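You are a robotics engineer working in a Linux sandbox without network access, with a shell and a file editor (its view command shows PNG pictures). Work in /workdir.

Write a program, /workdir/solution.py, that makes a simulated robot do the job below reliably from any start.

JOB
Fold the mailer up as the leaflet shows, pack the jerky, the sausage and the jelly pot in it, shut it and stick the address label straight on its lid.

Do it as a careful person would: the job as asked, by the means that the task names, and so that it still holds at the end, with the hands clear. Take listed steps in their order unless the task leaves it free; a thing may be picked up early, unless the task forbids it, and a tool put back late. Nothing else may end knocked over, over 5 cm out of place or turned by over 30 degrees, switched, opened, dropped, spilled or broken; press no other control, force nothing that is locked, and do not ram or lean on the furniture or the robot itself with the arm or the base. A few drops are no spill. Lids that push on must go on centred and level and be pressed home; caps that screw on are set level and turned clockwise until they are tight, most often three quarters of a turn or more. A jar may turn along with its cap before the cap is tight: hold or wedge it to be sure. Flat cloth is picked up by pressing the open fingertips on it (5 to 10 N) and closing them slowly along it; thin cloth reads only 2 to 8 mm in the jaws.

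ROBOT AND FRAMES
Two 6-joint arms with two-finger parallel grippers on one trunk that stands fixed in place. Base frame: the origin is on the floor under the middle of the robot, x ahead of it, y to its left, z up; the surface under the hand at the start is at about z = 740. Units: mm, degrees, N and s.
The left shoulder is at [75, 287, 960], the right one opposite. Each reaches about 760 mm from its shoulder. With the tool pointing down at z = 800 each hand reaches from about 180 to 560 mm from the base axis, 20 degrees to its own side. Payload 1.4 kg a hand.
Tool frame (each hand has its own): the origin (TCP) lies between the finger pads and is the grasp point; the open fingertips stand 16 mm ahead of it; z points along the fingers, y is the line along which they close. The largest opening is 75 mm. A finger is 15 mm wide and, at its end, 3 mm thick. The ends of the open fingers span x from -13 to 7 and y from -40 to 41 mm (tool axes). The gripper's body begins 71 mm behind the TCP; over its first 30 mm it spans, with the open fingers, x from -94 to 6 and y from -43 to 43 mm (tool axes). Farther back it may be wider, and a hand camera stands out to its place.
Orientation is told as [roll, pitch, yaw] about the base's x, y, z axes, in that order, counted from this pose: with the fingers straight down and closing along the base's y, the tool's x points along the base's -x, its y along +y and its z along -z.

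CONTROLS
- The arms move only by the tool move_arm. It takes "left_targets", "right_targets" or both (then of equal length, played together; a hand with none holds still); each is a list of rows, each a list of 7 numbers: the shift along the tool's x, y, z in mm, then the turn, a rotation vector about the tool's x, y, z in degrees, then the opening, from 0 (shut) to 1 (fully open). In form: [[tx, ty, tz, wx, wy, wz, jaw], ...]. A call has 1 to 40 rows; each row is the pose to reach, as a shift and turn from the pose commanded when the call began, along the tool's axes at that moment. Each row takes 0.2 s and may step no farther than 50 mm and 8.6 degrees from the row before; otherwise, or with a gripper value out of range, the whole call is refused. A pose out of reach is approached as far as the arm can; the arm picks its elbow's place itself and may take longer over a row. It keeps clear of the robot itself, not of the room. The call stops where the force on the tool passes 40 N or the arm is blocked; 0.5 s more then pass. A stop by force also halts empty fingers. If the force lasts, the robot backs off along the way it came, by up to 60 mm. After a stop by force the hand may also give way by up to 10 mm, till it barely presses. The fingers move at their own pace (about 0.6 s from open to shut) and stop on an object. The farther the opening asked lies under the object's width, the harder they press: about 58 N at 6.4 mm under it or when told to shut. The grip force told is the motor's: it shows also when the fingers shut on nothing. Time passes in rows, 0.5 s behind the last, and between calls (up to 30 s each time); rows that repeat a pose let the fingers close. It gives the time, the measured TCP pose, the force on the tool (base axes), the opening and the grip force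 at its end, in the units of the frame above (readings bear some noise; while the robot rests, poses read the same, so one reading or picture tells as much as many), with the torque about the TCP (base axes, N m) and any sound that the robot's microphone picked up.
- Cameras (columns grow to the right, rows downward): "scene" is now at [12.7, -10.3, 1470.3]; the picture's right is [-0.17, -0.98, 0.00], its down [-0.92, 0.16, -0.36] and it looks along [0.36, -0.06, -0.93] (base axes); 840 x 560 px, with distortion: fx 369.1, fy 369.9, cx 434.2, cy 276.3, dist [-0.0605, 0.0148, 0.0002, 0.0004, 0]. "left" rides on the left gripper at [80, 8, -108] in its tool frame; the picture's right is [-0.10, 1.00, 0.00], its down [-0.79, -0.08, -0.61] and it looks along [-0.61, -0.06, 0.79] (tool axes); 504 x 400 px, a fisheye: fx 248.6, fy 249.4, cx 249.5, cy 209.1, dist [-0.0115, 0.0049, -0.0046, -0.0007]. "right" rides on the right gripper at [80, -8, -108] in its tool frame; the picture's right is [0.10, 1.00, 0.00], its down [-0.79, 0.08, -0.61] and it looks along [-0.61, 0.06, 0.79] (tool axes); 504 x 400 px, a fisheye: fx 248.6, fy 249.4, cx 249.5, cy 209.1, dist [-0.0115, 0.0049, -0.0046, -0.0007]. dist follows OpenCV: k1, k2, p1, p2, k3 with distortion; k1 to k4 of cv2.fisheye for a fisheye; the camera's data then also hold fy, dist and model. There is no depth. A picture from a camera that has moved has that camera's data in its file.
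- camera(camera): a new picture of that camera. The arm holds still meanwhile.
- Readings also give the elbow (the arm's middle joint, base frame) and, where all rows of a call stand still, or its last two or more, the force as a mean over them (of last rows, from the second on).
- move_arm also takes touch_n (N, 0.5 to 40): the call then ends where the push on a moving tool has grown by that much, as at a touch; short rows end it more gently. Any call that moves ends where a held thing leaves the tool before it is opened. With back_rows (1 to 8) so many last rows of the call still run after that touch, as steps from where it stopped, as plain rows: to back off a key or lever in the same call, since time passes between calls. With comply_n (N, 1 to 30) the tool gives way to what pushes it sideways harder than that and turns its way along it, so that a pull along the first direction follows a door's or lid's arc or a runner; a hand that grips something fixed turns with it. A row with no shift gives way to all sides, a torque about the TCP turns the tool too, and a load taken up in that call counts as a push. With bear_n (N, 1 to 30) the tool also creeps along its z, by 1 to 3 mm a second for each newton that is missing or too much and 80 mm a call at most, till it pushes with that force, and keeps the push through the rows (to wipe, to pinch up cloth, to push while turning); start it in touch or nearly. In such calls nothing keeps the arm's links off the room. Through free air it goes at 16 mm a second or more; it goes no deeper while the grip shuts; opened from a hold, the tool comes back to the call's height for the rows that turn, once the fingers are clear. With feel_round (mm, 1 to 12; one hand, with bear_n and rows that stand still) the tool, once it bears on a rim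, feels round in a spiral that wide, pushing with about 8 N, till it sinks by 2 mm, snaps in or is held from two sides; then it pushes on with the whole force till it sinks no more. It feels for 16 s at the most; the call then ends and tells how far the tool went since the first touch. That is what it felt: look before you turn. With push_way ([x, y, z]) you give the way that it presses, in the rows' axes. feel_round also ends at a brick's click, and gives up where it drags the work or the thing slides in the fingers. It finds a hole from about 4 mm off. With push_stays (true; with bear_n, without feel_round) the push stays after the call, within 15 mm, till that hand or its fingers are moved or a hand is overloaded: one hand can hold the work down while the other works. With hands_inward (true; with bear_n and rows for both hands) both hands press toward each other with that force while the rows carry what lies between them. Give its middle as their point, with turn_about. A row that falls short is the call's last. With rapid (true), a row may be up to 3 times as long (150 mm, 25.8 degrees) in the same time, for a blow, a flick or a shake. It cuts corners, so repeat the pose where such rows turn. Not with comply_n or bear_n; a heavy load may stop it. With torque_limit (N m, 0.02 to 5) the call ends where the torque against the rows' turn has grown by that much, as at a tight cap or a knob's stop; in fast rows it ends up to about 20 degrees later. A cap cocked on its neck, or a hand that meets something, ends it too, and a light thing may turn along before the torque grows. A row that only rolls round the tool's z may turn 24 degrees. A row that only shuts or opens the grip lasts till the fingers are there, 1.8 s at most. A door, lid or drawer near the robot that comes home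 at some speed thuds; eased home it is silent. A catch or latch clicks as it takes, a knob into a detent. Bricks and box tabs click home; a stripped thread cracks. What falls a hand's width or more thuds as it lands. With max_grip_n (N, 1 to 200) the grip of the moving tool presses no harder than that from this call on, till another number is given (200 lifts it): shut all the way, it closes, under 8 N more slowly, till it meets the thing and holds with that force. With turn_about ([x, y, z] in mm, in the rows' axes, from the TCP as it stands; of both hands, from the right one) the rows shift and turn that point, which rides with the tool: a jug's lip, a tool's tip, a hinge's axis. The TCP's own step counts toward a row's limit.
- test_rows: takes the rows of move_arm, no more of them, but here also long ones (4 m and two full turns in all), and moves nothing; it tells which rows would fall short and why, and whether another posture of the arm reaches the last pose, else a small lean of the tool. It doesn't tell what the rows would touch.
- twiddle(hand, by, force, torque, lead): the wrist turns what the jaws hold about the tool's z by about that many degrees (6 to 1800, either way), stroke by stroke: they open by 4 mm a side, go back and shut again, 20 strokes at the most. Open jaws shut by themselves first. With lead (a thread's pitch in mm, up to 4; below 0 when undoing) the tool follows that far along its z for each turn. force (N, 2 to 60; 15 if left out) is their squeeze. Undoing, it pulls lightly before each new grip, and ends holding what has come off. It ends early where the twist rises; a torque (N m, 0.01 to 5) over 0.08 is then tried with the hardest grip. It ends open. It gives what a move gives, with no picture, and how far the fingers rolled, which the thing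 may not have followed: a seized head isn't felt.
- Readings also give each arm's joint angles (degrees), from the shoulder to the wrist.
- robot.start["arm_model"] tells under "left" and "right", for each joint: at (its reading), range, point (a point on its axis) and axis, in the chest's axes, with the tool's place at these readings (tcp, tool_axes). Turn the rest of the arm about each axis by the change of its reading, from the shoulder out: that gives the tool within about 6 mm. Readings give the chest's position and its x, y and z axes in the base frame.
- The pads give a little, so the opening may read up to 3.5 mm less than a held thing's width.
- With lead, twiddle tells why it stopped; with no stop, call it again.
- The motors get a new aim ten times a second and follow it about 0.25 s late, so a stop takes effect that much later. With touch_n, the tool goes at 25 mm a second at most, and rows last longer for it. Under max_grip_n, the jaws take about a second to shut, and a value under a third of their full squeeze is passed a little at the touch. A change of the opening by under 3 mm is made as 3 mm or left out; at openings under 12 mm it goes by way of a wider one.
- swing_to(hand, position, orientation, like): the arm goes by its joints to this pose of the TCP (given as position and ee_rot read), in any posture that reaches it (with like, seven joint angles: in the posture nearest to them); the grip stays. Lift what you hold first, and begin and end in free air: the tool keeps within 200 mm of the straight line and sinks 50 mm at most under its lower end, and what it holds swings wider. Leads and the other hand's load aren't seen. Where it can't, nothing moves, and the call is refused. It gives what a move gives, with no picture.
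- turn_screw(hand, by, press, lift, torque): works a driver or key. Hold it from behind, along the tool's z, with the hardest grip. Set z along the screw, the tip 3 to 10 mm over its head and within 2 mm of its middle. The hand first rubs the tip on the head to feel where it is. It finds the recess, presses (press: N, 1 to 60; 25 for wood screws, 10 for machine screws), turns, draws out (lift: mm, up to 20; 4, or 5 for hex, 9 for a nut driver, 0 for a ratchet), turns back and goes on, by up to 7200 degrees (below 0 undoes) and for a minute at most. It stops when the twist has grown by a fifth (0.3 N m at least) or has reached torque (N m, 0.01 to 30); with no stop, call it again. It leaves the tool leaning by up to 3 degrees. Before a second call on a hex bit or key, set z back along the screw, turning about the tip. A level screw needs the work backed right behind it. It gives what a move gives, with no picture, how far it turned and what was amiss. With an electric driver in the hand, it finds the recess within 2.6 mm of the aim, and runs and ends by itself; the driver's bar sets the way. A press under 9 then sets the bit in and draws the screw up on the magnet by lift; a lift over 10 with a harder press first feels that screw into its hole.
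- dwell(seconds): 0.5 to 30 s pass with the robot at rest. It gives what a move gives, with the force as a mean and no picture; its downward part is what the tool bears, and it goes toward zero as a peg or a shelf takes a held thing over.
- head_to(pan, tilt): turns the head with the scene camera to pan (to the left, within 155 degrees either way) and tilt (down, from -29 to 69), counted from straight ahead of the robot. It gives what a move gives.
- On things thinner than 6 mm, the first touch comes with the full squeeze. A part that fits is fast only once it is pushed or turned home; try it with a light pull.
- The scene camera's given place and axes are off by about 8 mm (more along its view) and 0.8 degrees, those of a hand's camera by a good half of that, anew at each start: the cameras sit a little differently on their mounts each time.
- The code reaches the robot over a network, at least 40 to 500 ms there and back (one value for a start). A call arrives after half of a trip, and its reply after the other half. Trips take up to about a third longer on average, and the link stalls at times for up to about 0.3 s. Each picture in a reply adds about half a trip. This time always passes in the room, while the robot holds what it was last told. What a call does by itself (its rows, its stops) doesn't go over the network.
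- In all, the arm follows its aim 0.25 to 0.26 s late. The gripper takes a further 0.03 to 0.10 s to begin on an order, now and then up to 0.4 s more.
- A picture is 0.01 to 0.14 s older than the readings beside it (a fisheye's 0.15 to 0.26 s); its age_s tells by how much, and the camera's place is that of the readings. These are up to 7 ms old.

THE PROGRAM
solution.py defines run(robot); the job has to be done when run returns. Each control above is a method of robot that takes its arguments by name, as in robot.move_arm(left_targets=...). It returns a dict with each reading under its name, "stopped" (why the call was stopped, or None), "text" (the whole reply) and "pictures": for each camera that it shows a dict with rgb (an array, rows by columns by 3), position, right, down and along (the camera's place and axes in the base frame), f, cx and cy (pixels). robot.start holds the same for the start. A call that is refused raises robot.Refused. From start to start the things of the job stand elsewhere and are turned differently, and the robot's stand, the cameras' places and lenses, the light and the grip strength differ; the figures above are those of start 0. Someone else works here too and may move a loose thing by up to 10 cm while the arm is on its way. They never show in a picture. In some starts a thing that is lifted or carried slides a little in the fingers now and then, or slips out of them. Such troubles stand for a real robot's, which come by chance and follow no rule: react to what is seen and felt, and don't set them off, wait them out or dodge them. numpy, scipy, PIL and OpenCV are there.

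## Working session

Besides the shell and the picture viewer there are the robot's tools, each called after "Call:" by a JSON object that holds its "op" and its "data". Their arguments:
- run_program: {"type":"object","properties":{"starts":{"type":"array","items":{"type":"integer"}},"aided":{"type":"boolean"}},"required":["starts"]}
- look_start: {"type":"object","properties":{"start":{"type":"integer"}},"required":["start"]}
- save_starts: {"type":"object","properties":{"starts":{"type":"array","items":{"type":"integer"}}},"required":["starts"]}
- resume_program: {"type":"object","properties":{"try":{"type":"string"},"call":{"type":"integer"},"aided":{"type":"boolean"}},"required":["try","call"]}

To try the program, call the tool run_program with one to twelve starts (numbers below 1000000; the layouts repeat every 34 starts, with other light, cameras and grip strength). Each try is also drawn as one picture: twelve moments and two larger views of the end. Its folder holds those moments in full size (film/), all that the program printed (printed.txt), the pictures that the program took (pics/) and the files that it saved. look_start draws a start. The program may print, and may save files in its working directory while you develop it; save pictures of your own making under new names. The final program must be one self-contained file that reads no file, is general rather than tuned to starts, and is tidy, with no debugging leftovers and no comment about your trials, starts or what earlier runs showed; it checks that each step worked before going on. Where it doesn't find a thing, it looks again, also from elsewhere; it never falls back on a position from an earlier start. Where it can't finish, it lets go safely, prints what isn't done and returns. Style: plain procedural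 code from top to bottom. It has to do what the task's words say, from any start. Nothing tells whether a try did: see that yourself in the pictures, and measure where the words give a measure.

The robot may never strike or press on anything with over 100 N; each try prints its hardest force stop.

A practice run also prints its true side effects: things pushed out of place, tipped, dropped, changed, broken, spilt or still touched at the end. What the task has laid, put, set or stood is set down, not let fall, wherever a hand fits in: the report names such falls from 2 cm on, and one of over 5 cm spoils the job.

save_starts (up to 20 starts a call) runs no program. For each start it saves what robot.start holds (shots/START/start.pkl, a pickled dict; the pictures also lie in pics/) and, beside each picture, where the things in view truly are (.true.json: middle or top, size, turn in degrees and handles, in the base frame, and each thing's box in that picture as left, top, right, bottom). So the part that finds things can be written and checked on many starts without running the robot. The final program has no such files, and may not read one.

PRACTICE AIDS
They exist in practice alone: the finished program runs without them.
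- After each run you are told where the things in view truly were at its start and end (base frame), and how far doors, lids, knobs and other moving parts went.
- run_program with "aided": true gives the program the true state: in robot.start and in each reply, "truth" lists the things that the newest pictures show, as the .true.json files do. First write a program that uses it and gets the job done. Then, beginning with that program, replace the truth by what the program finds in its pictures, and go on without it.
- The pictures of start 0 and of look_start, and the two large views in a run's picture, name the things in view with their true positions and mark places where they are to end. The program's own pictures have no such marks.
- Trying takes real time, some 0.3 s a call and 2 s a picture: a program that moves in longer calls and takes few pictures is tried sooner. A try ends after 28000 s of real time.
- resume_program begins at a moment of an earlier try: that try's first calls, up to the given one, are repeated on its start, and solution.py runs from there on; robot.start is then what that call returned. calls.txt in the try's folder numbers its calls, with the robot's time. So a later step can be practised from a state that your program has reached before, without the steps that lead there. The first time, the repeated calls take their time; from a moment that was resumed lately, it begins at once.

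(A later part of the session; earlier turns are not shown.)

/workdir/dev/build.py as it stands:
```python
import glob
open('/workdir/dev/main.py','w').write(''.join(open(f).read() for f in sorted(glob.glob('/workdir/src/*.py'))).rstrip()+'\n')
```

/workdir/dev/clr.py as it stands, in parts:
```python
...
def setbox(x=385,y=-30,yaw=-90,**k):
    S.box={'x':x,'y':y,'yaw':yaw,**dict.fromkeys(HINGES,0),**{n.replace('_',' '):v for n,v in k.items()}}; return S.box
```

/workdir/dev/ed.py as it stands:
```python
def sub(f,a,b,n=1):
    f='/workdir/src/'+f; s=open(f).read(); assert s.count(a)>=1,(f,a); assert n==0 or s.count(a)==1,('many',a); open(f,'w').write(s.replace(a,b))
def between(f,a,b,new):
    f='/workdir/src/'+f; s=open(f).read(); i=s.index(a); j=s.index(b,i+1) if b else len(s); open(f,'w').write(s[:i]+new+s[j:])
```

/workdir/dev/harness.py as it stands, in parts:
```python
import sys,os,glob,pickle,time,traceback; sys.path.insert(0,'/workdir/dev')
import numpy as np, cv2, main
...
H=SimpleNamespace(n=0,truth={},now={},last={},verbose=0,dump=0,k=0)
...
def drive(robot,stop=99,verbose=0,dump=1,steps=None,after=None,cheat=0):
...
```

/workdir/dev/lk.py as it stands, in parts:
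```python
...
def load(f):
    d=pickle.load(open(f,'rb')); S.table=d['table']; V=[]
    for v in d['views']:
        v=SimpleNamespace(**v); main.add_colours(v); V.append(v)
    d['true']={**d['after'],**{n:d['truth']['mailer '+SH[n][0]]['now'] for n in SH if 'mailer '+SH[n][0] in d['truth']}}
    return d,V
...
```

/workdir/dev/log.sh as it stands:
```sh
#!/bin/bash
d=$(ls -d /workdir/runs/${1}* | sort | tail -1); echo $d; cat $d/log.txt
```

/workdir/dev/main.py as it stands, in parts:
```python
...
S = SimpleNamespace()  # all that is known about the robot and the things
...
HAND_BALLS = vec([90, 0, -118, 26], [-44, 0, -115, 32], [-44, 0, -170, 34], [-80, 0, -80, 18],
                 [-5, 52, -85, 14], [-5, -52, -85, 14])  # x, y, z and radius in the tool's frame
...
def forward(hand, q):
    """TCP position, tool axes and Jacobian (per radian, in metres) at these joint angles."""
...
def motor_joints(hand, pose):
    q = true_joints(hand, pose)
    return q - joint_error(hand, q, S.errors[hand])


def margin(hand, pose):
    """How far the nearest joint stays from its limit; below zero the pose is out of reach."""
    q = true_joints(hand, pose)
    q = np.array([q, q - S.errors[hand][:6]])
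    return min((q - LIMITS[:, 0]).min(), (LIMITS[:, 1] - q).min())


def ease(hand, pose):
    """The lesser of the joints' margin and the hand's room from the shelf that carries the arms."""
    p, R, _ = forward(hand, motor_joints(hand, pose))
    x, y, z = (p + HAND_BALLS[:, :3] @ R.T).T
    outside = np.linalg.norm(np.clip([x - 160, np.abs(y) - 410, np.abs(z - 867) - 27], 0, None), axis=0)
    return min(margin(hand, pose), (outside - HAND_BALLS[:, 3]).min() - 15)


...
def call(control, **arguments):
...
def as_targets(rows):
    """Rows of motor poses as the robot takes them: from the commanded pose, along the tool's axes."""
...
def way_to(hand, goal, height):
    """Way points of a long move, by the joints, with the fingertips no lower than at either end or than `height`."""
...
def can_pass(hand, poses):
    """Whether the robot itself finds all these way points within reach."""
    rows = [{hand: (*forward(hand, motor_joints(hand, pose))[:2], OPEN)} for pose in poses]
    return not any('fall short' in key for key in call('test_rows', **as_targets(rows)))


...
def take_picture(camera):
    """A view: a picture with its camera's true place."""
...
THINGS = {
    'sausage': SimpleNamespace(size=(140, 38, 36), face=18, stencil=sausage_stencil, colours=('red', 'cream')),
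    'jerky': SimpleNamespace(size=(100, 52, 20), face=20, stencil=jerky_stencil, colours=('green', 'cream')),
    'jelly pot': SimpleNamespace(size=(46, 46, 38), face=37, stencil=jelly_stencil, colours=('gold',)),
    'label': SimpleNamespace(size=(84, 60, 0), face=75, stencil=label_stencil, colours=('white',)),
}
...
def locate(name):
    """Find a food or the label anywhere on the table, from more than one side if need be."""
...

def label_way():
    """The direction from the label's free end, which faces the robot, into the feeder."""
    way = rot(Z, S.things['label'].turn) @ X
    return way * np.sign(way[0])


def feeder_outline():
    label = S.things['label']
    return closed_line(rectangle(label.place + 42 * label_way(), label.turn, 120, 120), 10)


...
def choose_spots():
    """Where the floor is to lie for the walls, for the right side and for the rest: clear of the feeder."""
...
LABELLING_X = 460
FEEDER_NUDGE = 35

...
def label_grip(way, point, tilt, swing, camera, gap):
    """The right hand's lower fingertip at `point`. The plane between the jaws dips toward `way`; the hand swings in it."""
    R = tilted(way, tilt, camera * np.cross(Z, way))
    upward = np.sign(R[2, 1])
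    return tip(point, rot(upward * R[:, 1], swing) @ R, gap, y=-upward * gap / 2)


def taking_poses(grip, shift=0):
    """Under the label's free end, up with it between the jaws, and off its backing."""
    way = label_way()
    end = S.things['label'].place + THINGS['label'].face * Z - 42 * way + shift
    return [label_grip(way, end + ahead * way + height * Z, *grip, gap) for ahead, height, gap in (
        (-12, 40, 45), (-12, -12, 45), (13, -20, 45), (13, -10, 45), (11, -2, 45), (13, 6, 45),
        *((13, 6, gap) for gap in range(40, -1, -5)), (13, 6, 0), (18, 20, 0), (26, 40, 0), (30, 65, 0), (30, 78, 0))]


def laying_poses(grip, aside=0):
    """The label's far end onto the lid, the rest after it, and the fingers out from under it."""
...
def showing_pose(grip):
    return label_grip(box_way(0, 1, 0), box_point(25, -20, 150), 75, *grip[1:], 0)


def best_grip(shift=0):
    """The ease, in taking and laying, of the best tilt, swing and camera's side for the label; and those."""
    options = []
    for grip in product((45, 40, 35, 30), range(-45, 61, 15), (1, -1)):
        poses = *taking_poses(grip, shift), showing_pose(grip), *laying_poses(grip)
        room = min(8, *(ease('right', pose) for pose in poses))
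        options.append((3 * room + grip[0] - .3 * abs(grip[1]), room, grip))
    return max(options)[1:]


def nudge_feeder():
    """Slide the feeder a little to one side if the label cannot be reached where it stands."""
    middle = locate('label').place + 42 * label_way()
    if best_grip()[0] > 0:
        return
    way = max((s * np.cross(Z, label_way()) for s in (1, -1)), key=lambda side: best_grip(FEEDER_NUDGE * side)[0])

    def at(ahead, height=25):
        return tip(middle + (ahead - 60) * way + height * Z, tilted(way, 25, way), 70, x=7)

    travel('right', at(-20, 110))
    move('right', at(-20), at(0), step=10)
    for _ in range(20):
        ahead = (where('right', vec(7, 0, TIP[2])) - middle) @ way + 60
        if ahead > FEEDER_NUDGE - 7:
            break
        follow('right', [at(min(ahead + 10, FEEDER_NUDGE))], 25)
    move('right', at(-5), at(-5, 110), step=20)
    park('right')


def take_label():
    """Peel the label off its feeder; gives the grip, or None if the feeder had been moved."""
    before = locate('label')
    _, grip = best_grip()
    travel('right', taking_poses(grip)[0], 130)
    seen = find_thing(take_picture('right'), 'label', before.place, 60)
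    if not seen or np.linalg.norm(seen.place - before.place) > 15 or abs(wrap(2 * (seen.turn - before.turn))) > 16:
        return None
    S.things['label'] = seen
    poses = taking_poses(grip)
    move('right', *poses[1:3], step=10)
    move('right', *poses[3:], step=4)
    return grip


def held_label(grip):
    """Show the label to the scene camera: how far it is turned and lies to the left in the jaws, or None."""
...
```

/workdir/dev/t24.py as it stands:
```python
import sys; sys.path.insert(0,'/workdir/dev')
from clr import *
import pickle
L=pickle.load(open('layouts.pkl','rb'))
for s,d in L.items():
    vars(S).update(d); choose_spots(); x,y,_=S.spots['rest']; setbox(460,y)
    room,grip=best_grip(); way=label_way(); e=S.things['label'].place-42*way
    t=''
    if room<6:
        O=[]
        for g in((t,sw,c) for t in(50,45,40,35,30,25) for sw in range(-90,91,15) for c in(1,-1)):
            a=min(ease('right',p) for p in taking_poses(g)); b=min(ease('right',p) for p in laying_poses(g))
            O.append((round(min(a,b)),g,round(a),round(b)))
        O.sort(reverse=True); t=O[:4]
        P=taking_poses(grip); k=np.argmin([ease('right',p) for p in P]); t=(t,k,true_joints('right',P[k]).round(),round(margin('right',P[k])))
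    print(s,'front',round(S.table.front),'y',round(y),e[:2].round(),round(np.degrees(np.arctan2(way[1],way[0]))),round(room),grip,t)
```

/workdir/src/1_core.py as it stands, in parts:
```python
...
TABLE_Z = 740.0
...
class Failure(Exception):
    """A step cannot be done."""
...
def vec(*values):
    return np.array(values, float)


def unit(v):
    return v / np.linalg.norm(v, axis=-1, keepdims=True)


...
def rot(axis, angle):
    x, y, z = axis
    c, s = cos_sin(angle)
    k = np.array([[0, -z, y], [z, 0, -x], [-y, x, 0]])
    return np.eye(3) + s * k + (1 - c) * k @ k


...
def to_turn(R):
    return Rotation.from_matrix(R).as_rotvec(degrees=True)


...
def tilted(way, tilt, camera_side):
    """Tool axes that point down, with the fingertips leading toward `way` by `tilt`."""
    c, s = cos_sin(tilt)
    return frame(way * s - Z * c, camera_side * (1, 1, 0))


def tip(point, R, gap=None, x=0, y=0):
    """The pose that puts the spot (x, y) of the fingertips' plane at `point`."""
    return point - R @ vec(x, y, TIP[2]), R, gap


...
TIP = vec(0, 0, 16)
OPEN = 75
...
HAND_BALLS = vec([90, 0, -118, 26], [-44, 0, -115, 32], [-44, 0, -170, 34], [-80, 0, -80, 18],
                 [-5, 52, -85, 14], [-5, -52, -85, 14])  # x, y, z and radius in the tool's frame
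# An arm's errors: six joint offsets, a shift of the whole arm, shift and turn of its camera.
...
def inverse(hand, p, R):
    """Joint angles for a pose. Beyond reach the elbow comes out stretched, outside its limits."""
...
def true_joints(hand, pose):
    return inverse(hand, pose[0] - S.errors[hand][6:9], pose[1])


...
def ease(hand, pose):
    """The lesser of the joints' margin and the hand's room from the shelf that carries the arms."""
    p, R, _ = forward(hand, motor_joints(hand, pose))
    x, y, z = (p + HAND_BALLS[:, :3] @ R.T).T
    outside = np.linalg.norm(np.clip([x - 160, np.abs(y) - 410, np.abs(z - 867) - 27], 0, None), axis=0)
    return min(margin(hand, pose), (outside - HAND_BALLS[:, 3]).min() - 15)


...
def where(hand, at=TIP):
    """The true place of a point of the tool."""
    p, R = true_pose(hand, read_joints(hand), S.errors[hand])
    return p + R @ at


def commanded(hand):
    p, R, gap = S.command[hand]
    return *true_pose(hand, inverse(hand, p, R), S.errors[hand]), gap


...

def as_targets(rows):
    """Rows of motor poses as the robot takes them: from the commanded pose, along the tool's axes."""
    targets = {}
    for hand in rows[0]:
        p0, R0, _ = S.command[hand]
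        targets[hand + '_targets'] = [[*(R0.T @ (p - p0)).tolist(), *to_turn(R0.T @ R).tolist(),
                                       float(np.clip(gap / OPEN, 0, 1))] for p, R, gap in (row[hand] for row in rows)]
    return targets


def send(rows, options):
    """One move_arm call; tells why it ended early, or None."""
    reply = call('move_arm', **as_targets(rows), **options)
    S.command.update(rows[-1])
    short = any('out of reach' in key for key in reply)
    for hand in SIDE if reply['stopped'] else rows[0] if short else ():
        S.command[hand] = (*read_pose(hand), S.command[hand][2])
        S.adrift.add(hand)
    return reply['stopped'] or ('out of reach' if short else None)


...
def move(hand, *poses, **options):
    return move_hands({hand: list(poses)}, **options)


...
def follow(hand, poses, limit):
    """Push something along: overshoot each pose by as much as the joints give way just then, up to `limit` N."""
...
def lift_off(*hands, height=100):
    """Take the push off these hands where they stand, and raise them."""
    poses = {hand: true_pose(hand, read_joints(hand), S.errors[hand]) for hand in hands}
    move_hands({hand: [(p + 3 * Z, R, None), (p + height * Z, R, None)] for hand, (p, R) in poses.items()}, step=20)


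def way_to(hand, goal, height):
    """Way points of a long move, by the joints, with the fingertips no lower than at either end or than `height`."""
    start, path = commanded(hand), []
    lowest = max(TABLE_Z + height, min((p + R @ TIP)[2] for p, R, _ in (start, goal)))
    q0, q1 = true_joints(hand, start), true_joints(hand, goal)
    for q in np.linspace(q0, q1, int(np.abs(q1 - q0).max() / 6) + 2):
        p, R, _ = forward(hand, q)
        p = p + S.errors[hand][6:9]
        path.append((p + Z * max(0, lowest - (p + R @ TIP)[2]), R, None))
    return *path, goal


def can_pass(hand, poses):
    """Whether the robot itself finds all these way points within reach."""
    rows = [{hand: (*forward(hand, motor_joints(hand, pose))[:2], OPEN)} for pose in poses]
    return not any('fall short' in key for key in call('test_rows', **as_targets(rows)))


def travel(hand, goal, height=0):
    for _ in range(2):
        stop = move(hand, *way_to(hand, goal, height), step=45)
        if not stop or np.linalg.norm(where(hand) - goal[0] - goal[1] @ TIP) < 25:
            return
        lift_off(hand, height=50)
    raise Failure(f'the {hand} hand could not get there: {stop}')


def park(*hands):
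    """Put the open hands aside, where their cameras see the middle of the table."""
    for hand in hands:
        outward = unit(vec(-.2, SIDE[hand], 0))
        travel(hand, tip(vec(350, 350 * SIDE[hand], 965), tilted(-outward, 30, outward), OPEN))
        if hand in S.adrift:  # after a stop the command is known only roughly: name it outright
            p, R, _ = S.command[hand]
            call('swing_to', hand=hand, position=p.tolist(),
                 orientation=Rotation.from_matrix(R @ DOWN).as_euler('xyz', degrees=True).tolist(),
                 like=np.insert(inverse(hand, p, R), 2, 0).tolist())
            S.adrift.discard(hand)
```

Call:
{"op": "resume_program", "data": {"try": "089_start30", "call": 51, "aided": true}}

```text
start 30: the program ran to its end; ended at 126 s after 47 calls; force stops 0; side effects: none; picture: runs/094_start30/film.png
truly, at the start (base frame, mm): mailer middle [371.0, 23.0, 741.0], turned -133.0 degrees; jerky middle [276.0, 424.0, 750.0], turned -130.0 degrees; mailer inside top [374.0, 20.0, 743.0], turned -133.0 degrees; sausage middle [525.0, 344.0, 758.0], turned -144.0 degrees; jelly pot middle [234.0, 243.0, 759.0], turned -102.0 degrees; address label middle [241.0, -356.0, 815.0], turned -102.0 degrees; label feeder middle [281.0, -365.0, 777.0], turned -102.0 degrees; mailer left front ear middle [388.0, 179.0, 741.0], turned to -0.0 degrees (shut 90.0, open 0.0); mailer front wall middle [302.0, 88.0, 741.0], turned to 0.0 degrees (shut 90.0, open 0.0); mailer left outer wall middle [464.0, 122.0, 741.0], turned to 0.0 degrees (shut 90.0, open 0.0); mailer left wall top middle [490.0, 149.0, 741.0], turned to 0.0 degrees (shut 90.0, open 0.0); mailer left inner wall middle [515.0, 176.0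, 741.0], turned to 0.0 degrees (shut 90.0, open 0.0); mailer right lid wing middle [432.0, -192.0, 741.0], turned to 0.0 degrees (shut 90.0, open 0.0); mailer right back ear middle [355.0, -133.0, 741.0], turned to 0.0 degrees (shut 90.0, open 0.0); mailer right front ear middle [217.0, -4.0, 741.0], turned to -0.0 degrees (shut 90.0, open 0.0); mailer right inner wall middle [228.0, -131.0, 741.0], turned to 0.0 degrees (shut 90.0, open 0.0)
truly, at the end (base frame, mm): mailer middle [371.0, 23.0, 741.0], turned -133.0 degrees; jerky middle [276.0, 424.0, 750.0], turned -130.0 degrees; mailer inside top [374.0, 20.0, 743.0], turned -133.0 degrees; sausage middle [525.0, 344.0, 758.0], turned -144.0 degrees; jelly pot middle [234.0, 243.0, 759.0], turned -102.0 degrees; address label middle [241.0, -356.0, 815.0], turned -102.0 degrees; label feeder middle [281.0, -365.0, 777.0], turned -102.0 degrees; mailer left front ear middle [388.0, 179.0, 741.0], turned to -0.0 degrees (shut 90.0, open 0.0); mailer right lid wing middle [432.0, -192.0, 741.0], turned to 0.0 degrees (shut 90.0, open 0.0); mailer right back ear middle [355.0, -133.0, 741.0], turned to 0.0 degrees (shut 90.0, open 0.0); mailer left inner wall middle [515.0, 176.0, 741.0], turned to 0.0 degrees (shut 90.0, open 0.0); mailer left wall top middle [490.0, 149.0, 741.0], turned to 0.0 degrees (shut 90.0, open 0.0); mailer left outer wall middle [464.0, 122.0, 741.0], turned to 0.0 degrees (shut 90.0, open 0.0); mailer right inner wall middle [228.0, -131.0, 741.0], turned to 0.0 degrees (shut 90.0, open 0.0); mailer front wall middle [302.0, 88.0, 741.0], turned to 0.0 degrees (shut 90.0, open 0.0); mailer right wall top middle [253.0, -104.0, 741.0], turned to 0.0 degrees (shut 90.0, open 0.0)
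truly, parts that move: mailer left front ear turns from 90 (shut) to 0 (open) degrees: -0 at the start, -0 to -0 on the way, -0 at the end; mailer front wall turns from 90 (shut) to 0 (open) degrees: 0 at the start, 0 to 0 on the way, 0 at the end; mailer left outer wall turns from 90 (shut) to 0 (open) degrees: 0 at the start, 0 to 0 on the way, 0 at the end; mailer left wall top turns from 90 (shut) to 0 (open) degrees: 0 at the start, 0 to 0 on the way, 0 at the end; mailer left inner wall turns from 90 (shut) to 0 (open) degrees: 0 at the start, 0 to 0 on the way, 0 at the end; mailer right lid wing turns from 90 (shut) to 0 (open) degrees: 0 at the start, 0 to 0 on the way, 0 at the end; mailer right back ear turns from 90 (shut) to 0 (open) degrees: 0 at the start, 0 to 0 on the way, 0 at the end; mailer right front ear turns from 90 (shut) to 0 (open) degrees: -0 at the start, -0 to -0 on the way, -0 at the end
checkpoint 0.0 1 51
1@51 real 28s
```

```bash
cd /workdir; dev/log.sh | cut -c1-900
```

```text
/workdir/runs/094_start30
  52 find label scene 0.86 err [-7. -2.] 0
0 (35,75,1)-7- (30,75,1)-4- (25,60,1)-14- (25,75,1)-3- (20,60,1)-13- (20,75,1)-3-
-28a (35,45,1)-4- (35,60,1)-3- (30,45,1)-3- (30,60,1)2- (25,45,1)-2- (25,60,1)7- (20,45,1)-1- (20,60,1)8-
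-40a (45,60,1)-5- (35,30,1)-13- (35,45,1)-0- (35,60,1)6- (30,30,1)-12- (30,45,1)5- (30,60,1)6- (25,30,1)-11- (25,45,1)9- (25,60,1)6- (20,30,1)-10- (20,45,1)10- (20,60,1)6-
40w (35,-45,-1)-12+ (35,60,1)-10- (30,-45,-1)-9+ (30,60,1)-6- (25,-45,-1)-5+ (25,60,1)-6- (20,-45,-1)-1+ (20,-30,1)-12- (20,-30,-1)-10+ (20,60,1)-5-
mix (45,60,1)-10- (35,45,1)-1- (35,60,1)1- (30,45,1)2- (30,60,1)6- (25,45,1)3- (25,60,1)8- (20,45,1)4- (20,60,1)8-
```

```bash
cd /workdir; cat > solution.py <<'E'
import sys; sys.path.insert(0,'/workdir/dev')
from harness import *
from harness import drive
import main,re
def t():
    locate('label'); choose_spots(); old=dict(S.box); x,y,_=S.spots['rest']; S.box.update(x=460,y=y,yaw=-90)
    w=label_way(); a=np.cross(Z,w); D=[]
    for g in ((30,60,1),(30,45,1),(30,15,1),(30,-45,-1),(45,0,-1),(45,0,1)):
      for k in (0,2):
        o=[]
        for dy in (100,0,-40,-80,-120):
            p,R,gap=taking_poses(g,dy*Y)[k]; start=(p+90*X+20*Z,R,gap)
            if margin('right',start)<0: o.append(f'{dy}:x'); continue
            path=[*way_to('right',start,130)[::3],start]; n=len(path); dxs=np.arange(80,-41,-6); path+=[(p+dx*X,R,gap) for dx in dxs]
            rows=[{'right':(*forward('right',motor_joints('right',q))[:2],45)} for q in path]
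            r=call('test_rows',**as_targets(rows)); s=r.get('right hand would fall short')
            if not s: o.append(f'{dy}:ok'); continue
            i=int(re.search(r'row (\d+)',s).group(1))-1
            if i<n or 'body' not in s: o.append(f"{dy}:{i-n}{s[s.index('('):][8:24]}"); continue
            D.append((rows[i-1]['right'][:2],rows[i]['right'][:2])); o.append(f"{dy}:dx{dxs[i-n]} e{ease('right',path[i]):.0f}")
        print(g,k,*o,sep=' | ')
    pickle.dump(D,open('/workdir/dev/reach30.pkl','wb'))
def run(robot): drive(robot,stop=1,after=t)
E
```

```text
(no output)
```

Call:
{"op": "resume_program", "data": {"try": "089_start30", "call": 51, "aided": true}}

```text
start 30: the program ran to its end; ended at 129 s after 56 calls; force stops 0; side effects: none; picture: runs/095_start30/film.png
truly, at the start (base frame, mm): mailer middle [371.0, 23.0, 741.0], turned -133.0 degrees; jerky middle [276.0, 424.0, 750.0], turned -130.0 degrees; mailer inside top [374.0, 20.0, 743.0], turned -133.0 degrees; sausage middle [525.0, 344.0, 758.0], turned -144.0 degrees; jelly pot middle [234.0, 243.0, 759.0], turned -102.0 degrees; address label middle [241.0, -356.0, 815.0], turned -102.0 degrees; label feeder middle [281.0, -365.0, 777.0], turned -102.0 degrees; mailer left front ear middle [388.0, 179.0, 741.0], turned to -0.0 degrees (shut 90.0, open 0.0); mailer front wall middle [302.0, 88.0, 741.0], turned to 0.0 degrees (shut 90.0, open 0.0); mailer left outer wall middle [464.0, 122.0, 741.0], turned to 0.0 degrees (shut 90.0, open 0.0); mailer left wall top middle [490.0, 149.0, 741.0], turned to 0.0 degrees (shut 90.0, open 0.0); mailer left inner wall middle [515.0, 176.0, 741.0], turned to 0.0 degrees (shut 90.0, open 0.0); mailer right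 lid wing middle [432.0, -192.0, 741.0], turned to 0.0 degrees (shut 90.0, open 0.0); mailer right back ear middle [355.0, -133.0, 741.0], turned to 0.0 degrees (shut 90.0, open 0.0); mailer right front ear middle [217.0, -4.0, 741.0], turned to -0.0 degrees (shut 90.0, open 0.0); mailer right inner wall middle [228.0, -131.0, 741.0], turned to 0.0 degrees (shut 90.0, open 0.0)
truly, at the end (base frame, mm): mailer middle [371.0, 23.0, 741.0], turned -133.0 degrees; jerky middle [276.0, 424.0, 750.0], turned -130.0 degrees; mailer inside top [374.0, 20.0, 743.0], turned -133.0 degrees; sausage middle [525.0, 344.0, 758.0], turned -144.0 degrees; jelly pot middle [234.0, 243.0, 759.0], turned -102.0 degrees; address label middle [241.0, -356.0, 815.0], turned -102.0 degrees; label feeder middle [281.0, -365.0, 777.0], turned -102.0 degrees; mailer left front ear middle [388.0, 179.0, 741.0], turned to -0.0 degrees (shut 90.0, open 0.0); mailer right lid wing middle [432.0, -192.0, 741.0], turned to 0.0 degrees (shut 90.0, open 0.0); mailer right back ear middle [355.0, -133.0, 741.0], turned to 0.0 degrees (shut 90.0, open 0.0); mailer left inner wall middle [515.0, 176.0, 741.0], turned to 0.0 degrees (shut 90.0, open 0.0); mailer left wall top middle [490.0, 149.0, 741.0], turned to 0.0 degrees (shut 90.0, open 0.0); mailer left outer wall middle [464.0, 122.0, 741.0], turned to 0.0 degrees (shut 90.0, open 0.0); mailer right inner wall middle [228.0, -131.0, 741.0], turned to 0.0 degrees (shut 90.0, open 0.0); mailer front wall middle [302.0, 88.0, 741.0], turned to 0.0 degrees (shut 90.0, open 0.0); mailer right wall top middle [253.0, -104.0, 741.0], turned to 0.0 degrees (shut 90.0, open 0.0)
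truly, parts that move: mailer left front ear turns from 90 (shut) to 0 (open) degrees: -0 at the start, -0 to -0 on the way, -0 at the end; mailer front wall turns from 90 (shut) to 0 (open) degrees: 0 at the start, 0 to 0 on the way, 0 at the end; mailer left outer wall turns from 90 (shut) to 0 (open) degrees: 0 at the start, 0 to 0 on the way, 0 at the end; mailer left wall top turns from 90 (shut) to 0 (open) degrees: 0 at the start, 0 to 0 on the way, 0 at the end; mailer left inner wall turns from 90 (shut) to 0 (open) degrees: 0 at the start, 0 to 0 on the way, 0 at the end; mailer right lid wing turns from 90 (shut) to 0 (open) degrees: 0 at the start, 0 to 0 on the way, 0 at the end; mailer right back ear turns from 90 (shut) to 0 (open) degrees: 0 at the start, 0 to 0 on the way, 0 at the end; mailer right front ear turns from 90 (shut) to 0 (open) degrees: -0 at the start, -0 to -0 on the way, -0 at the end
checkpoint 0.0 1 51
1@51 real 29s
```

```bash
cd /workdir; dev/log.sh | cut -c1-900
```

```text
/workdir/runs/095_start30
  52 find label scene 0.86 err [-7. -2.] 0
(30, 60, 1) | 0 | 100:dx44 e-29 | 0:dx44 e-14 | -40:dx38 e13 | -80:dx8 e5 | -120:x
(30, 60, 1) | 2 | 100:dx32 e-11 | 0:dx26 e-6 | -40:dx14 e11 | -80:dx-34 e12 | -120:ok
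(30, 45, 1) | 0 | 100:dx44 e-25 | 0:dx44 e-26 | -40:dx26 e10 | -80:dx8 e18 | -120:ok
(30, 45, 1) | 2 | 100:dx26 e-39 | 0:dx32 e-23 | -40:dx26 e5 | -80:dx-22 e20 | -120:ok
(30, 15, 1) | 0 | 100:dx26 e3 | 0:dx14 e1 | -40:dx14 e1 | -80:dx8 e16 | -120:ok
(30, 15, 1) | 2 | 100:6 joint 3 at its  | 0:dx32 e-29 | -40:dx32 e-29 | -80:dx26 e9 | -120:ok
(30, -45, -1) | 0 | 100:dx8 e-28 | 0:dx8 e-26 | -40:dx2 e-25 | -80:dx2 e-23 | -120:dx2 e-21
(30, -45, -1) | 2 | 100:dx2 e-21 | 0:dx2 e-21 | -40:dx2 e-21 | -80:dx2 e-22 | -120:dx2 e-23
(45, 0, -1) | 0 | 100:dx38 e-16 | 0:dx56 e-13 | -40:dx56 e-12 | -80:dx32 e-12 | -120:3 joint 6 at its 
(45, 0, -1) | 2 | 100:dx32 e-30 | 0:x | -40:x | -80:0joint 3 at its e | -120:7 joint 3, 6 at i
(45, 0, 1) | 0 | 100:2 joint 6 at its  | 0:dx44 e-14 | -40:dx20 e-16 | -80:dx14 e-15 | -120:dx-16 e18
(45, 0, 1) | 2 | 100:x | 0:x | -40:dx50 e-27 | -80:dx44 e-18 | -120:ok
```

```bash
cd /workdir/dev; cat > t40.py <<'E'
from clr import *
import pickle
from scipy.optimize import least_squares
D=pickle.load(open('reach30.pkl','rb'))
P=[((a[0]+b[0])/2,a[1]) for a,b in D]
def dist(B,p,R,sh):
    x,y,z=(p+B[:,:3]@R.T).T
    return np.linalg.norm(np.clip([x-sh[0],np.abs(y)-sh[1],np.abs(z-sh[2])-sh[3]],0,None),axis=0)-B[:,3]
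def res(v,pr=0):
    B=HAND_BALLS.copy(); B[4:,0]=v[4]; B[4,1]=v[5]; B[5,1]=-v[5]; B[4:,2]=v[6]
    d=[dist(B,p,R,v) for p,R in P]
    if pr:
        for (p,R),e in zip(P,d): print(p.round(),e.round(),inverse('right',p,R).round())
    return np.r_[[e.min()-15 for e in d],(v-v0)/[10,30,10,10,10,10,10]*3]
v0=np.array([160,440,867,27,-5,52,-85.])
r=least_squares(res,v0,loss='soft_l1',f_scale=3); print(r.x); print(res(r.x,1).round())
E
python t40.py
```

```text
[148.5 448.9 842.8  21.2   2.2  47.  -56.4]
[ 239. -262.  868.] [100.  31.  27.  66. 107.  14.] [-44.  20. 150.  39.  32.  23.]
[ 237. -362.  868.] [100.  37.  61.  68. 105.  13.] [-60.  36. 126.  66.  42.   1.]
[ 231. -401.  868.] [ 99.  58.  93.  81. 100.   7.] [-65.  41. 116.  74.  46.  -4.]
[ 201. -441.  868.] [104.  83. 128.  95.  84.  17.] [-73.  46. 107.  82.  53. -10.]
[ 251. -267.  807.] [ 44.  39.  15.  85. 106.  26.] [-42.  39. 147.  21.  31.  26.]
[ 244. -366.  807.] [41. 41. 55. 83. 99. 19.] [-60.  49. 122.  56.  42.   2.]
[ 231. -406.  808.] [39. 59. 89. 91. 87.  8.] [-66.  53. 113.  66.  47.  -4.]
[ 183. -446.  808.] [ 50.  83. 125.  99.  57.  21.] [-77.  57. 105.  75.  56. -12.]
[ 240. -261.  872.] [112.  39.  58.  52. 111.  19.] [-42.  -6. 161.  29.  39.  45.]
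[ 237. -361.  871.] [111.  39.  69.  54. 109.  17.] [-61.  17. 137.  52.  45.  16.]
[ 219. -400.  871.] [110.  50.  92.  62.  93.   8.] [-69.  24. 128.  61.  49.   7.]
[ 200. -440.  871.] [111.  78. 123.  89.  85.  14.] [-75.  31. 119.  68.  53.   0.]
[ 246. -266.  811.] [54. 19.  4. 57. 97. 16.] [-41.  19. 163.   2.  39.  46.]
[ 250. -365.  811.] [ 55.  28.  35.  67. 101.  20.] [-59.  32. 137.  36.  44.  19.]
[ 244. -405.  810.] [53. 47. 68. 82. 95. 14.] [-65.  37. 127.  46.  47.  12.]
[ 194. -445.  811.] [ 50.  69. 104.  92.  57.   8.] [-77.  42. 118.  58.  54.  -1.]
[ 225. -255.  883.] [112.  74. 118.  56. 111.  29.] [-15. -63. 168.  45.  75.  87.]
[ 208. -357.  878.] [107.  71. 116.  49.  97.  26.] [-64. -27. 157.  43.  59.  36.]
[ 207. -397.  877.] [107.  70. 116.  58.  96.  25.] [-70. -14. 150.  42.  58.  29.]
[ 201. -436.  877.] [106.  80. 124.  82.  92.  25.] [-75.  -4. 142.  43.  58.  22.]
[ 252. -362.  818.] [ 62.  27.  56.  38. 104.  21.] [-51.  -6. 163.   9.  61.  51.]
[ 251. -402.  817.] [ 61.  27.  57.  51. 103.  20.] [-59.   2. 154.  13.  59.  42.]
[ 245. -442.  817.] [57. 42. 72. 77. 97. 13.] [-65.  10. 146.  18.  59.  35.]
[ 212. -232.  875.] [109.  47.  64.  67.   9.  99.] [ 59.  27. 125.  69. 127.   7.]
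[ 213. -333.  877.] [111.  49.  65.  69.  12. 101.] [ 42.  11. 147.  51. 137. -11.]
[ 207. -374.  879.] [113.  46.  64.  63.  11.  98.] [ 32.   2. 156.  42. 141. -24.]
[ 206. -416.  881.] [115.  47.  65.  64.  13.  99.] [ 17.  -9. 163.  27. 144. -47.]
[ 204. -457.  883.] [117.  48.  66.  63.  14.  99.] [ -0. -18. 170.   7. 142. -74.]
[ 231. -237.  815.] [50. 44. 34. 85. 14. 93.] [ 55.  39. 125.  55. 129.   4.]
[ 231. -339.  817.] [52. 45. 36. 86. 15. 94.] [ 37.  27. 147.  30. 139. -17.]
[ 231. -380.  819.] [53. 46. 37. 86. 15. 94.] [ 26.  22. 156.  15. 143. -32.]
[ 230. -421.  820.] [55. 46. 38. 86. 14. 94.] [ 13.  18. 164.  -6. 144. -54.]
[ 228. -462.  821.] [56. 46. 38. 86. 13. 93.] [ -2.  18. 170. -30. 141. -77.]
[ 230. -241.  888.] [ 76.  71. 106.  71.  15. 106.] [ 65. -27. 160.  33. 135. -19.]
[ 247. -347.  890.] [ 81.  76. 108.  82.  26. 119.] [ 16. -65. 172.  31. 111. -69.]
[ 246. -390.  890.] [ 83.  76. 109.  82.  26. 119.] [-13. -68. 173.  29.  90. -90.]
[ 219. -432.  888.] [ 94.  72. 108.  67.  16. 102.] [ -48.  -65.  171.   33.   67. -117.]
[ 248. -247.  827.] [16. 18. 46. 45. 14. 83.] [ 57.  -9. 170.  -2. 133. -29.]
[ 233. -352.  885.] [ 80.  71. 108.  62. 109.  17.] [-54. -63. 171.  34.  63.  58.]
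[ 206. -391.  883.] [ 76.  70. 107.  59.  92.  12.] [-77. -42. 166.  33.  51.  33.]
[ 200. -431.  881.] [ 75.  69. 106.  72.  88.  11.] [-83. -25. 159.  28.  49.  26.]
[ 169. -471.  880.] [ 75.  78. 111.  97.  78.  11.] [-94. -10. 149.  33.  47.  11.]
[ 264. -397.  824.] [ 42.  17.  46.  30. 101.  31.] [-54. -12. 175. -21.  63.  57.]
[ 257. -437.  822.] [37. 15. 46. 49. 94. 24.] [-64.  -3. 167. -17.  57.  48.]
[ -1.  -2.  -8.   2.  -0.   4.  -7.   6.   4.   2.  -7.  -1. -11.   5.  -1.  -7.  14.  11.  10.  10.   6.   5.  -2.  -6.  -3.  -4.  -2.  -1.  -1.   0.   0.  -1.  -2.  -0.  11.  11.   1.  -1.   2.
  -3.  -4.  -4.   2.   0.  -3.   1.  -7.  -2.   2.  -1.   9.]
```

```bash
cd /workdir/dev; cat > e1.py <<'E'
from ed import *
sub('1_core.py',"[-5, 52, -85, 14], [-5, -52, -85, 14])","[0, 47, -62, 14], [0, -47, -62, 14])")
sub('1_core.py',"[x - 160, np.abs(y) - 410, np.abs(z - 867) - 27]","[x - 152, np.abs(y) - 450, np.abs(z - 848) - 26]")
E
python e1.py; python build.py; python t24.py | cut -c1-52 | paste - - | grep -v "8 (45.* 8 (45"; cat > t35.py <<'E'
from clr import *
import pickle
L=pickle.load(open('layouts.pkl','rb'))
for s in (30,13,0,10):
    d=L[s]
    vars(S).update(d); choose_spots(); x,y,_=S.spots['rest']; setbox(460,y)
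    way=label_way(); ac=np.cross(Z,way)
    print(s,S.table)
    for name,sh in (('0',0*way),('+a',38*ac),('-a',-38*ac),('-2a',-80*ac))[:4 if s==30 else 1]:
        O=[]
        for g in((t,sw,c) for t in(45,40,35,30,25,20) for sw in range(-75,76,5) for c in(1,-1)):
            a=min(ease('right',p) for p in taking_poses(g,sh)[:3]+taking_poses(g,sh)[-2:]); b=min(ease('right',p) for p in laying_poses(g)[::3])
            O.append((round(min(a,b)),g,round(a),round(b)))
        O.sort(reverse=True); print('  ',name,O[:3],[o for o in O if o[1][0]>=30][:1],[o for o in O if o[1][0]>=35][:1])
for sw in (-30,-40,-45,-50,-60): 
    P=laying_poses((30,sw,-1)); print(sw,[round(ease('right',p)) for p in P],[round(margin('right',p)) for p in P],true_joints('right',P[5]))
E
python t35.py
```

```text
0 front 140 y -30 [ 170. -461.] 17 4 (45, 15, 1) ([(	1 front 220 y -30 [ 435. -479.] 7 8 (45, -15, -1) 
2 front 195 y -30 [ 347. -392.] -15 7 (45, 0, -1) 	3 front 190 y -30 [ 325. -444.] -31 8 (45, 0, -1) 
8 front 245 y -30 [ 358. -471.] 29 4 (45, 15, 1) ([(	9 front 195 y 44 [ 453. -253.] -21 8 (45, 0, -1) 
10 front 195 y 44 [ 218. -339.] 36 6 (45, 45, 1) ([(	11 front 220 y -30 [ 416. -334.] -22 8 (45, 0, -1) 
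12 front 265 y -30 [ 528. -332.] -38 8 (45, 0, -1) 	13 front 210 y -30 [ 255. -356.] -12 7 (45, -30, -1)
18 front 200 y -30 [ 347. -446.] -37 8 (45, 0, -1) 	19 front 185 y -30 [ 411. -516.] 24 4 (45, 15, 1) ([
24 front 200 y -30 [ 277. -488.] 4 8 (45, 30, 1) 	25 front 230 y -30 [ 344. -570.] 29 1 (45, 15, 1) ([
30 front 195 y -30 [ 200. -347.] -12 -29 (45, 0, 1) 	31 front 315 y 26 [ 384. -267.] -27 8 (45, 0, -1) 
30 namespace(front=np.float64(195.0), back=750, left=np.float64(636.4599999999973), right=np.float64(-625.0))
   0 [(-25, (20, -40, -1), -25, -4), (-26, (25, -45, -1), -26, -26), (-26, (20, -45, -1), -22, -26)] [(-29, (45, 75, 1), -29, 10)] [(-29, (45, 75, 1), -29, 10)]
   +a [(-17, (20, -40, -1), -17, -4), (-19, (20, -35, -1), -19, 11), (-21, (25, -40, -1), -21, -4)] [(-24, (30, -40, -1), -24, -4)] [(-26, (40, -45, -1), -26, -26)]
   -a [(-29, (45, 75, 1), -29, 10), (-29, (45, 75, -1), -29, 5), (-29, (45, 70, 1), -29, 13)] [(-29, (45, 75, 1), -29, 10)] [(-29, (45, 75, 1), -29, 10)]
   -2a [(0, (35, 60, 1), 0, 15), (0, (30, 60, 1), 0, 15), (0, (25, 60, 1), 0, 15)] [(0, (35, 60, 1), 0, 15)] [(0, (35, 60, 1), 0, 15)]
13 namespace(front=np.float64(210.0), back=750, left=np.float64(560.0), right=np.float64(-775.0))
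   0 [(23, (20, -30, -1), 25, 23), (22, (20, -25, -1), 22, 26), (21, (25, -30, -1), 21, 23)] [(17, (30, -30, -1), 17, 23)] [(13, (35, -30, -1), 13, 23)]
0 namespace(front=np.float64(140.0), back=750, left=np.float64(560.0), right=np.float64(-720.0))
   0 [(10, (20, 30, 1), 10, 10), (9, (45, 25, 1), 10, 9), (9, (40, 25, 1), 11, 9)] [(9, (45, 25, 1), 10, 9)] [(9, (45, 25, 1), 10, 9)]
10 namespace(front=np.float64(195.0), back=750, left=np.float64(610.0), right=np.float64(-685.0))
   0 [(6, (45, 45, 1), 6, 6), (6, (40, 45, 1), 6, 6), (6, (35, 45, 1), 7, 6)] [(6, (45, 45, 1), 6, 6)] [(6, (45, 45, 1), 6, 6)]
-30 [-26, -26, -26, -16, -8, -5, -6, -7, 0, -26] [-26, -26, -26, -16, -8, -5, -6, -7, 0, -26] [ 60.1  80.1  34.7  73.1 154.1  -7.3]
-40 [-26, -26, -26, -26, -26, -26, -26, -26, -26, -26] [-26, -26, -26, -26, -26, -26, -26, -26, -26, -26] [ 59.3  92.4  13.8 103.1 154.   11.6]
-45 [-26, -26, -26, -26, -26, -26, -26, -26, -27, -29] [-26, -26, -26, -26, -26, -26, -26, -26, -27, -29] [ 58.8  93.7  13.8 111.7 152.9  20.2]
-50 [-33, -31, -30, -31, -31, -31, -31, -32, -34, -35] [-33, -31, -30, -31, -31, -31, -31, -32, -34, -35] [ 58.1  94.9  13.8 119.3 151.3  27.8]
-60 [-45, -43, -42, -43, -43, -44, -44, -44, -45, -46] [-45, -43, -42, -43, -43, -44, -44, -44, -45, -46] [ 56.6  97.4  13.8 131.6 147.   40. ]
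```

```bash
cd /workdir/dev; cat > e1.py <<'E'
from ed import *
between('7_label.py','def taking_poses(','    return [label_grip(way, end','''def taking_poses(grip, label):
    """Under the label's free end, up with it between the jaws, and off its backing."""
    way = label_way(label)
    end = label.place + THINGS['label'].face * Z - 42 * way
''')
between('7_label.py','def best_grip(','def take_label(','''def best_grip(label):
    """The ease, in taking and laying, of the best tilt, swing and camera's side for the label; and those."""
    options = []
    for grip in product((45, 40, 35, 30), range(-45, 46, 15), (1, -1)):
        poses = *taking_poses(grip, label), showing_pose(grip), *laying_poses(grip)
        room = min(8, *(ease('right', pose) for pose in poses))
        options.append((3 * room + grip[0] - .3 * abs(grip[1]), room, grip))
    return max(options)[1:]


def turn_feeder():
    """Turn the feeder a little, by a push on its side near the front, if the label is out of reach as it stands."""
    label = locate('label')
    if best_grip(label)[0] > -3:
        return
    way = label_way(label)

    def turned(angle):
        return SimpleNamespace(place=label.place + 77 * (way - rot(Z, angle) @ way), turn=label.turn + angle)

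    angle = max((FEEDER_TURN, -FEEDER_TURN), key=lambda trial: best_grip(turned(trial))[0])
    push = np.sign(angle) * np.cross(way, Z)
    spot, R = label.place - 60 * push + 25 * Z, tilted(unit(push - way), 35, push)
    stroke = 77 * np.radians(FEEDER_TURN)
    travel('right', tip(spot - 25 * push + 85 * Z, R, 0))
    move('right', tip(spot - 25 * push, R), tip(spot, R, x=7), step=10)
    for _ in range(20):
        ahead = (where('right', vec(7, 0, TIP[2])) - spot) @ push
        if ahead > stroke - 6:
            break
        follow('right', [tip(spot + (ahead + 8) * push, R, x=7)], 25)
    move('right', tip(spot - 15 * push, R), tip(spot - 15 * push + 85 * Z, R), step=20)
    park('right')


''')
sub('7_label.py',"FEEDER_NUDGE = 35","FEEDER_TURN = 20")
sub('7_label.py',"    nudge_feeder()\n","    turn_feeder()\n")
sub('7_label.py',"""    _, grip = best_grip()
    travel('right', taking_poses(grip)[0], 130)""","""    _, grip = best_grip(before)
    travel('right', taking_poses(grip, before)[0], 130)""")
sub('7_label.py',"""    S.things['label'] = seen
    poses = taking_poses(grip)""","""    poses = taking_poses(grip, seen)""")
sub('3_room.py',"def label_way():","def label_way(label):")
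sub('3_room.py',"rot(Z, S.things['label'].turn) @ X","rot(Z, label.turn) @ X")
sub('3_room.py',"42 * label_way()","42 * label_way(label)")
between('1_core.py','def can_pass(','def travel(','')
between('1_core.py','def way_to(','def park(','''def travel(hand, goal, height=0):
    """A long move, by the joints, with the fingertips no lower than at either end or than `height`."""
    for _ in range(2):
        start, path = commanded(hand), []
        lowest = max(TABLE_Z + height, min((p + R @ TIP)[2] for p, R, _ in (start, goal)))
        q0, q1 = true_joints(hand, start), true_joints(hand, goal)
        for q in np.linspace(q0, q1, int(np.abs(q1 - q0).max() / 6) + 2):
            p, R, _ = forward(hand, q)
            p = p + S.errors[hand][6:9]
            path.append((p + Z * max(0, lowest - (p + R @ TIP)[2]), R, None))
        stop = move(hand, *path, goal, step=45)
        if not stop or np.linalg.norm(where(hand) - goal[0] - goal[1] @ TIP) < 25:
            return
        lift_off(hand, height=50)
    raise Failure(f'the {hand} hand could not get there: {stop}')


''')
between('1_core.py','def as_targets(','    S.command.update(rows[-1])','''def send(rows, options):
    """One move_arm call; tells why it ended early, or None."""
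    targets = {}
    for hand in rows[0]:
        p0, R0, _ = S.command[hand]
        targets[hand + '_targets'] = [[*(R0.T @ (p - p0)).tolist(), *to_turn(R0.T @ R).tolist(),
                                       float(np.clip(gap / OPEN, 0, 1))] for p, R, gap in (row[hand] for row in rows)]
    reply = call('move_arm', **targets, **options)
''')
E
python e1.py; python build.py; cat > ../solution.py <<'E'
import sys; sys.path.insert(0,'/workdir/dev')
from harness import *
from harness import drive
import main
def t():
    locate('label'); choose_spots(); old=dict(S.box); x,y,_=S.spots['rest']; S.box.update(x=460,y=y,yaw=-90)
    turn_feeder()
    for _ in range(2):
        g=take_label(); print('grip',g,best_grip(S.things['label'])[0])
        if g:
            take_picture('right'); r=main.held_label(g); take_picture('right'); t=H.truth['address label']; print(t['centre'],t['yaw'],t['tilt'], where('right'))
            if r: break
        park('right')
def run(robot): drive(robot,stop=1,after=t)
E
```

```text
(no output)
```

Call:
{"op": "resume_program", "data": {"try": "089_start30", "call": 51, "aided": true}}

```text
start 30: the program ran to its end; ended at 152 s after 23 calls; force stops 0; side effects: none; picture: runs/096_start30/film.png
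truly, at the start (base frame, mm): mailer middle [371.0, 23.0, 741.0], turned -133.0 degrees; jerky middle [276.0, 424.0, 750.0], turned -130.0 degrees; mailer inside top [374.0, 20.0, 743.0], turned -133.0 degrees; sausage middle [525.0, 344.0, 758.0], turned -144.0 degrees; jelly pot middle [234.0, 243.0, 759.0], turned -102.0 degrees; address label middle [241.0, -356.0, 815.0], turned -102.0 degrees; label feeder middle [281.0, -365.0, 777.0], turned -102.0 degrees; mailer left front ear middle [388.0, 179.0, 741.0], turned to -0.0 degrees (shut 90.0, open 0.0); mailer front wall middle [302.0, 88.0, 741.0], turned to 0.0 degrees (shut 90.0, open 0.0); mailer left outer wall middle [464.0, 122.0, 741.0], turned to 0.0 degrees (shut 90.0, open 0.0); mailer left wall top middle [490.0, 149.0, 741.0], turned to 0.0 degrees (shut 90.0, open 0.0); mailer left inner wall middle [515.0, 176.0, 741.0], turned to 0.0 degrees (shut 90.0, open 0.0); mailer right lid wing middle [432.0, -192.0, 741.0], turned to 0.0 degrees (shut 90.0, open 0.0); mailer right back ear middle [355.0, -133.0, 741.0], turned to 0.0 degrees (shut 90.0, open 0.0); mailer right front ear middle [217.0, -4.0, 741.0], turned to -0.0 degrees (shut 90.0, open 0.0); mailer right inner wall middle [228.0, -131.0, 741.0], turned to 0.0 degrees (shut 90.0, open 0.0)
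truly, at the end (base frame, mm): mailer middle [371.0, 23.0, 741.0], turned -133.0 degrees; jerky middle [276.0, 424.0, 750.0], turned -130.0 degrees; mailer inside top [374.0, 20.0, 743.0], turned -133.0 degrees; sausage middle [525.0, 344.0, 758.0], turned -144.0 degrees; jelly pot middle [234.0, 243.0, 759.0], turned -102.0 degrees; address label middle [247.0, -335.0, 815.0], turned -109.0 degrees; mailer left front ear middle [388.0, 179.0, 741.0], turned to -0.0 degrees (shut 90.0, open 0.0); label feeder middle [286.0, -348.0, 777.0], turned -109.0 degrees; mailer left inner wall middle [515.0, 176.0, 741.0], turned to 0.0 degrees (shut 90.0, open 0.0); mailer left wall top middle [490.0, 149.0, 741.0], turned to 0.0 degrees (shut 90.0, open 0.0); mailer left outer wall middle [464.0, 122.0, 741.0], turned to 0.0 degrees (shut 90.0, open 0.0); mailer right inner wall middle [228.0, -131.0, 741.0], turned to 0.0 degrees (shut 90.0, open 0.0); mailer front wall middle [302.0, 88.0, 741.0], turned to 0.0 degrees (shut 90.0, open 0.0); mailer right wall top middle [253.0, -104.0, 741.0], turned to 0.0 degrees (shut 90.0, open 0.0); mailer right back ear middle [355.0, -133.0, 741.0], turned to 0.0 degrees (shut 90.0, open 0.0); mailer right outer wall middle [279.0, -76.0, 741.0], turned to 0.0 degrees (shut 90.0, open 0.0)
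truly, parts that move: mailer left front ear turns from 90 (shut) to 0 (open) degrees: -0 at the start, -0 to -0 on the way, -0 at the end; mailer front wall turns from 90 (shut) to 0 (open) degrees: 0 at the start, 0 to 0 on the way, 0 at the end; mailer left outer wall turns from 90 (shut) to 0 (open) degrees: 0 at the start, 0 to 0 on the way, 0 at the end; mailer left wall top turns from 90 (shut) to 0 (open) degrees: 0 at the start, 0 to 0 on the way, 0 at the end; mailer left inner wall turns from 90 (shut) to 0 (open) degrees: 0 at the start, 0 to 0 on the way, 0 at the end; mailer right lid wing turns from 90 (shut) to 0 (open) degrees: 0 at the start, 0 to 0 on the way, 0 at the end; mailer right back ear turns from 90 (shut) to 0 (open) degrees: 0 at the start, 0 to 0 on the way, 0 at the end; mailer right front ear turns from 90 (shut) to 0 (open) degrees: -0 at the start, -0 to -0 on the way, -0 at the end
checkpoint 0.0 1 51
1@51 FAILURE the right hand could not get there: out of reach real 54s
```

```bash
cd /workdir; dev/log.sh | cut -c1-200
```

```text
/workdir/runs/096_start30
  52 find label scene 0.86 err [-7. -2.] 0
  53 find label scene 0.86 err [-7. -2.] 0
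  62 turn_feeder:1894 addre243,-351,75 y-104 t0 label283,-361,37 y-104 t0 r[ 382 -240  20]g0
  63 turn_feeder:1894 addre245,-344,75 y-106 t0 label284,-355,37 y-106 t0 r[ 374 -243  22]g0
  64 turn_feeder:1894 addre247,-337,75 y-109 t0 label286,-350,37 y-109 t0 r[ 367 -238  22]g0
  67 find label scene 0.86 err [-7. -1.] -0
  68 take_label:1903  r[ 291 -270 228]g75 right hand out of reach, approached as far as the arm can:row 14 (row 14: the arm would meet the robot's body; short by 6.0 mm and 4.0 degrees)
  71 take_label:1903  r[ 274 -282 251]g45 right hand out of reach, approached as far as the arm can:row 5 (row 5: the arm would meet the robot's body; short by 11.0 mm and 7.0 degrees)
  73 take_label:1903  r[ 274 -279 295]g45 right hand out of reach, approached as far as the arm can:row 4 (row 4: joint 4 at its end (1 is at the shoulder); short by 5.0 mm and 0.0 degrees)
FAILURE the right hand could not get there: out of reach
```

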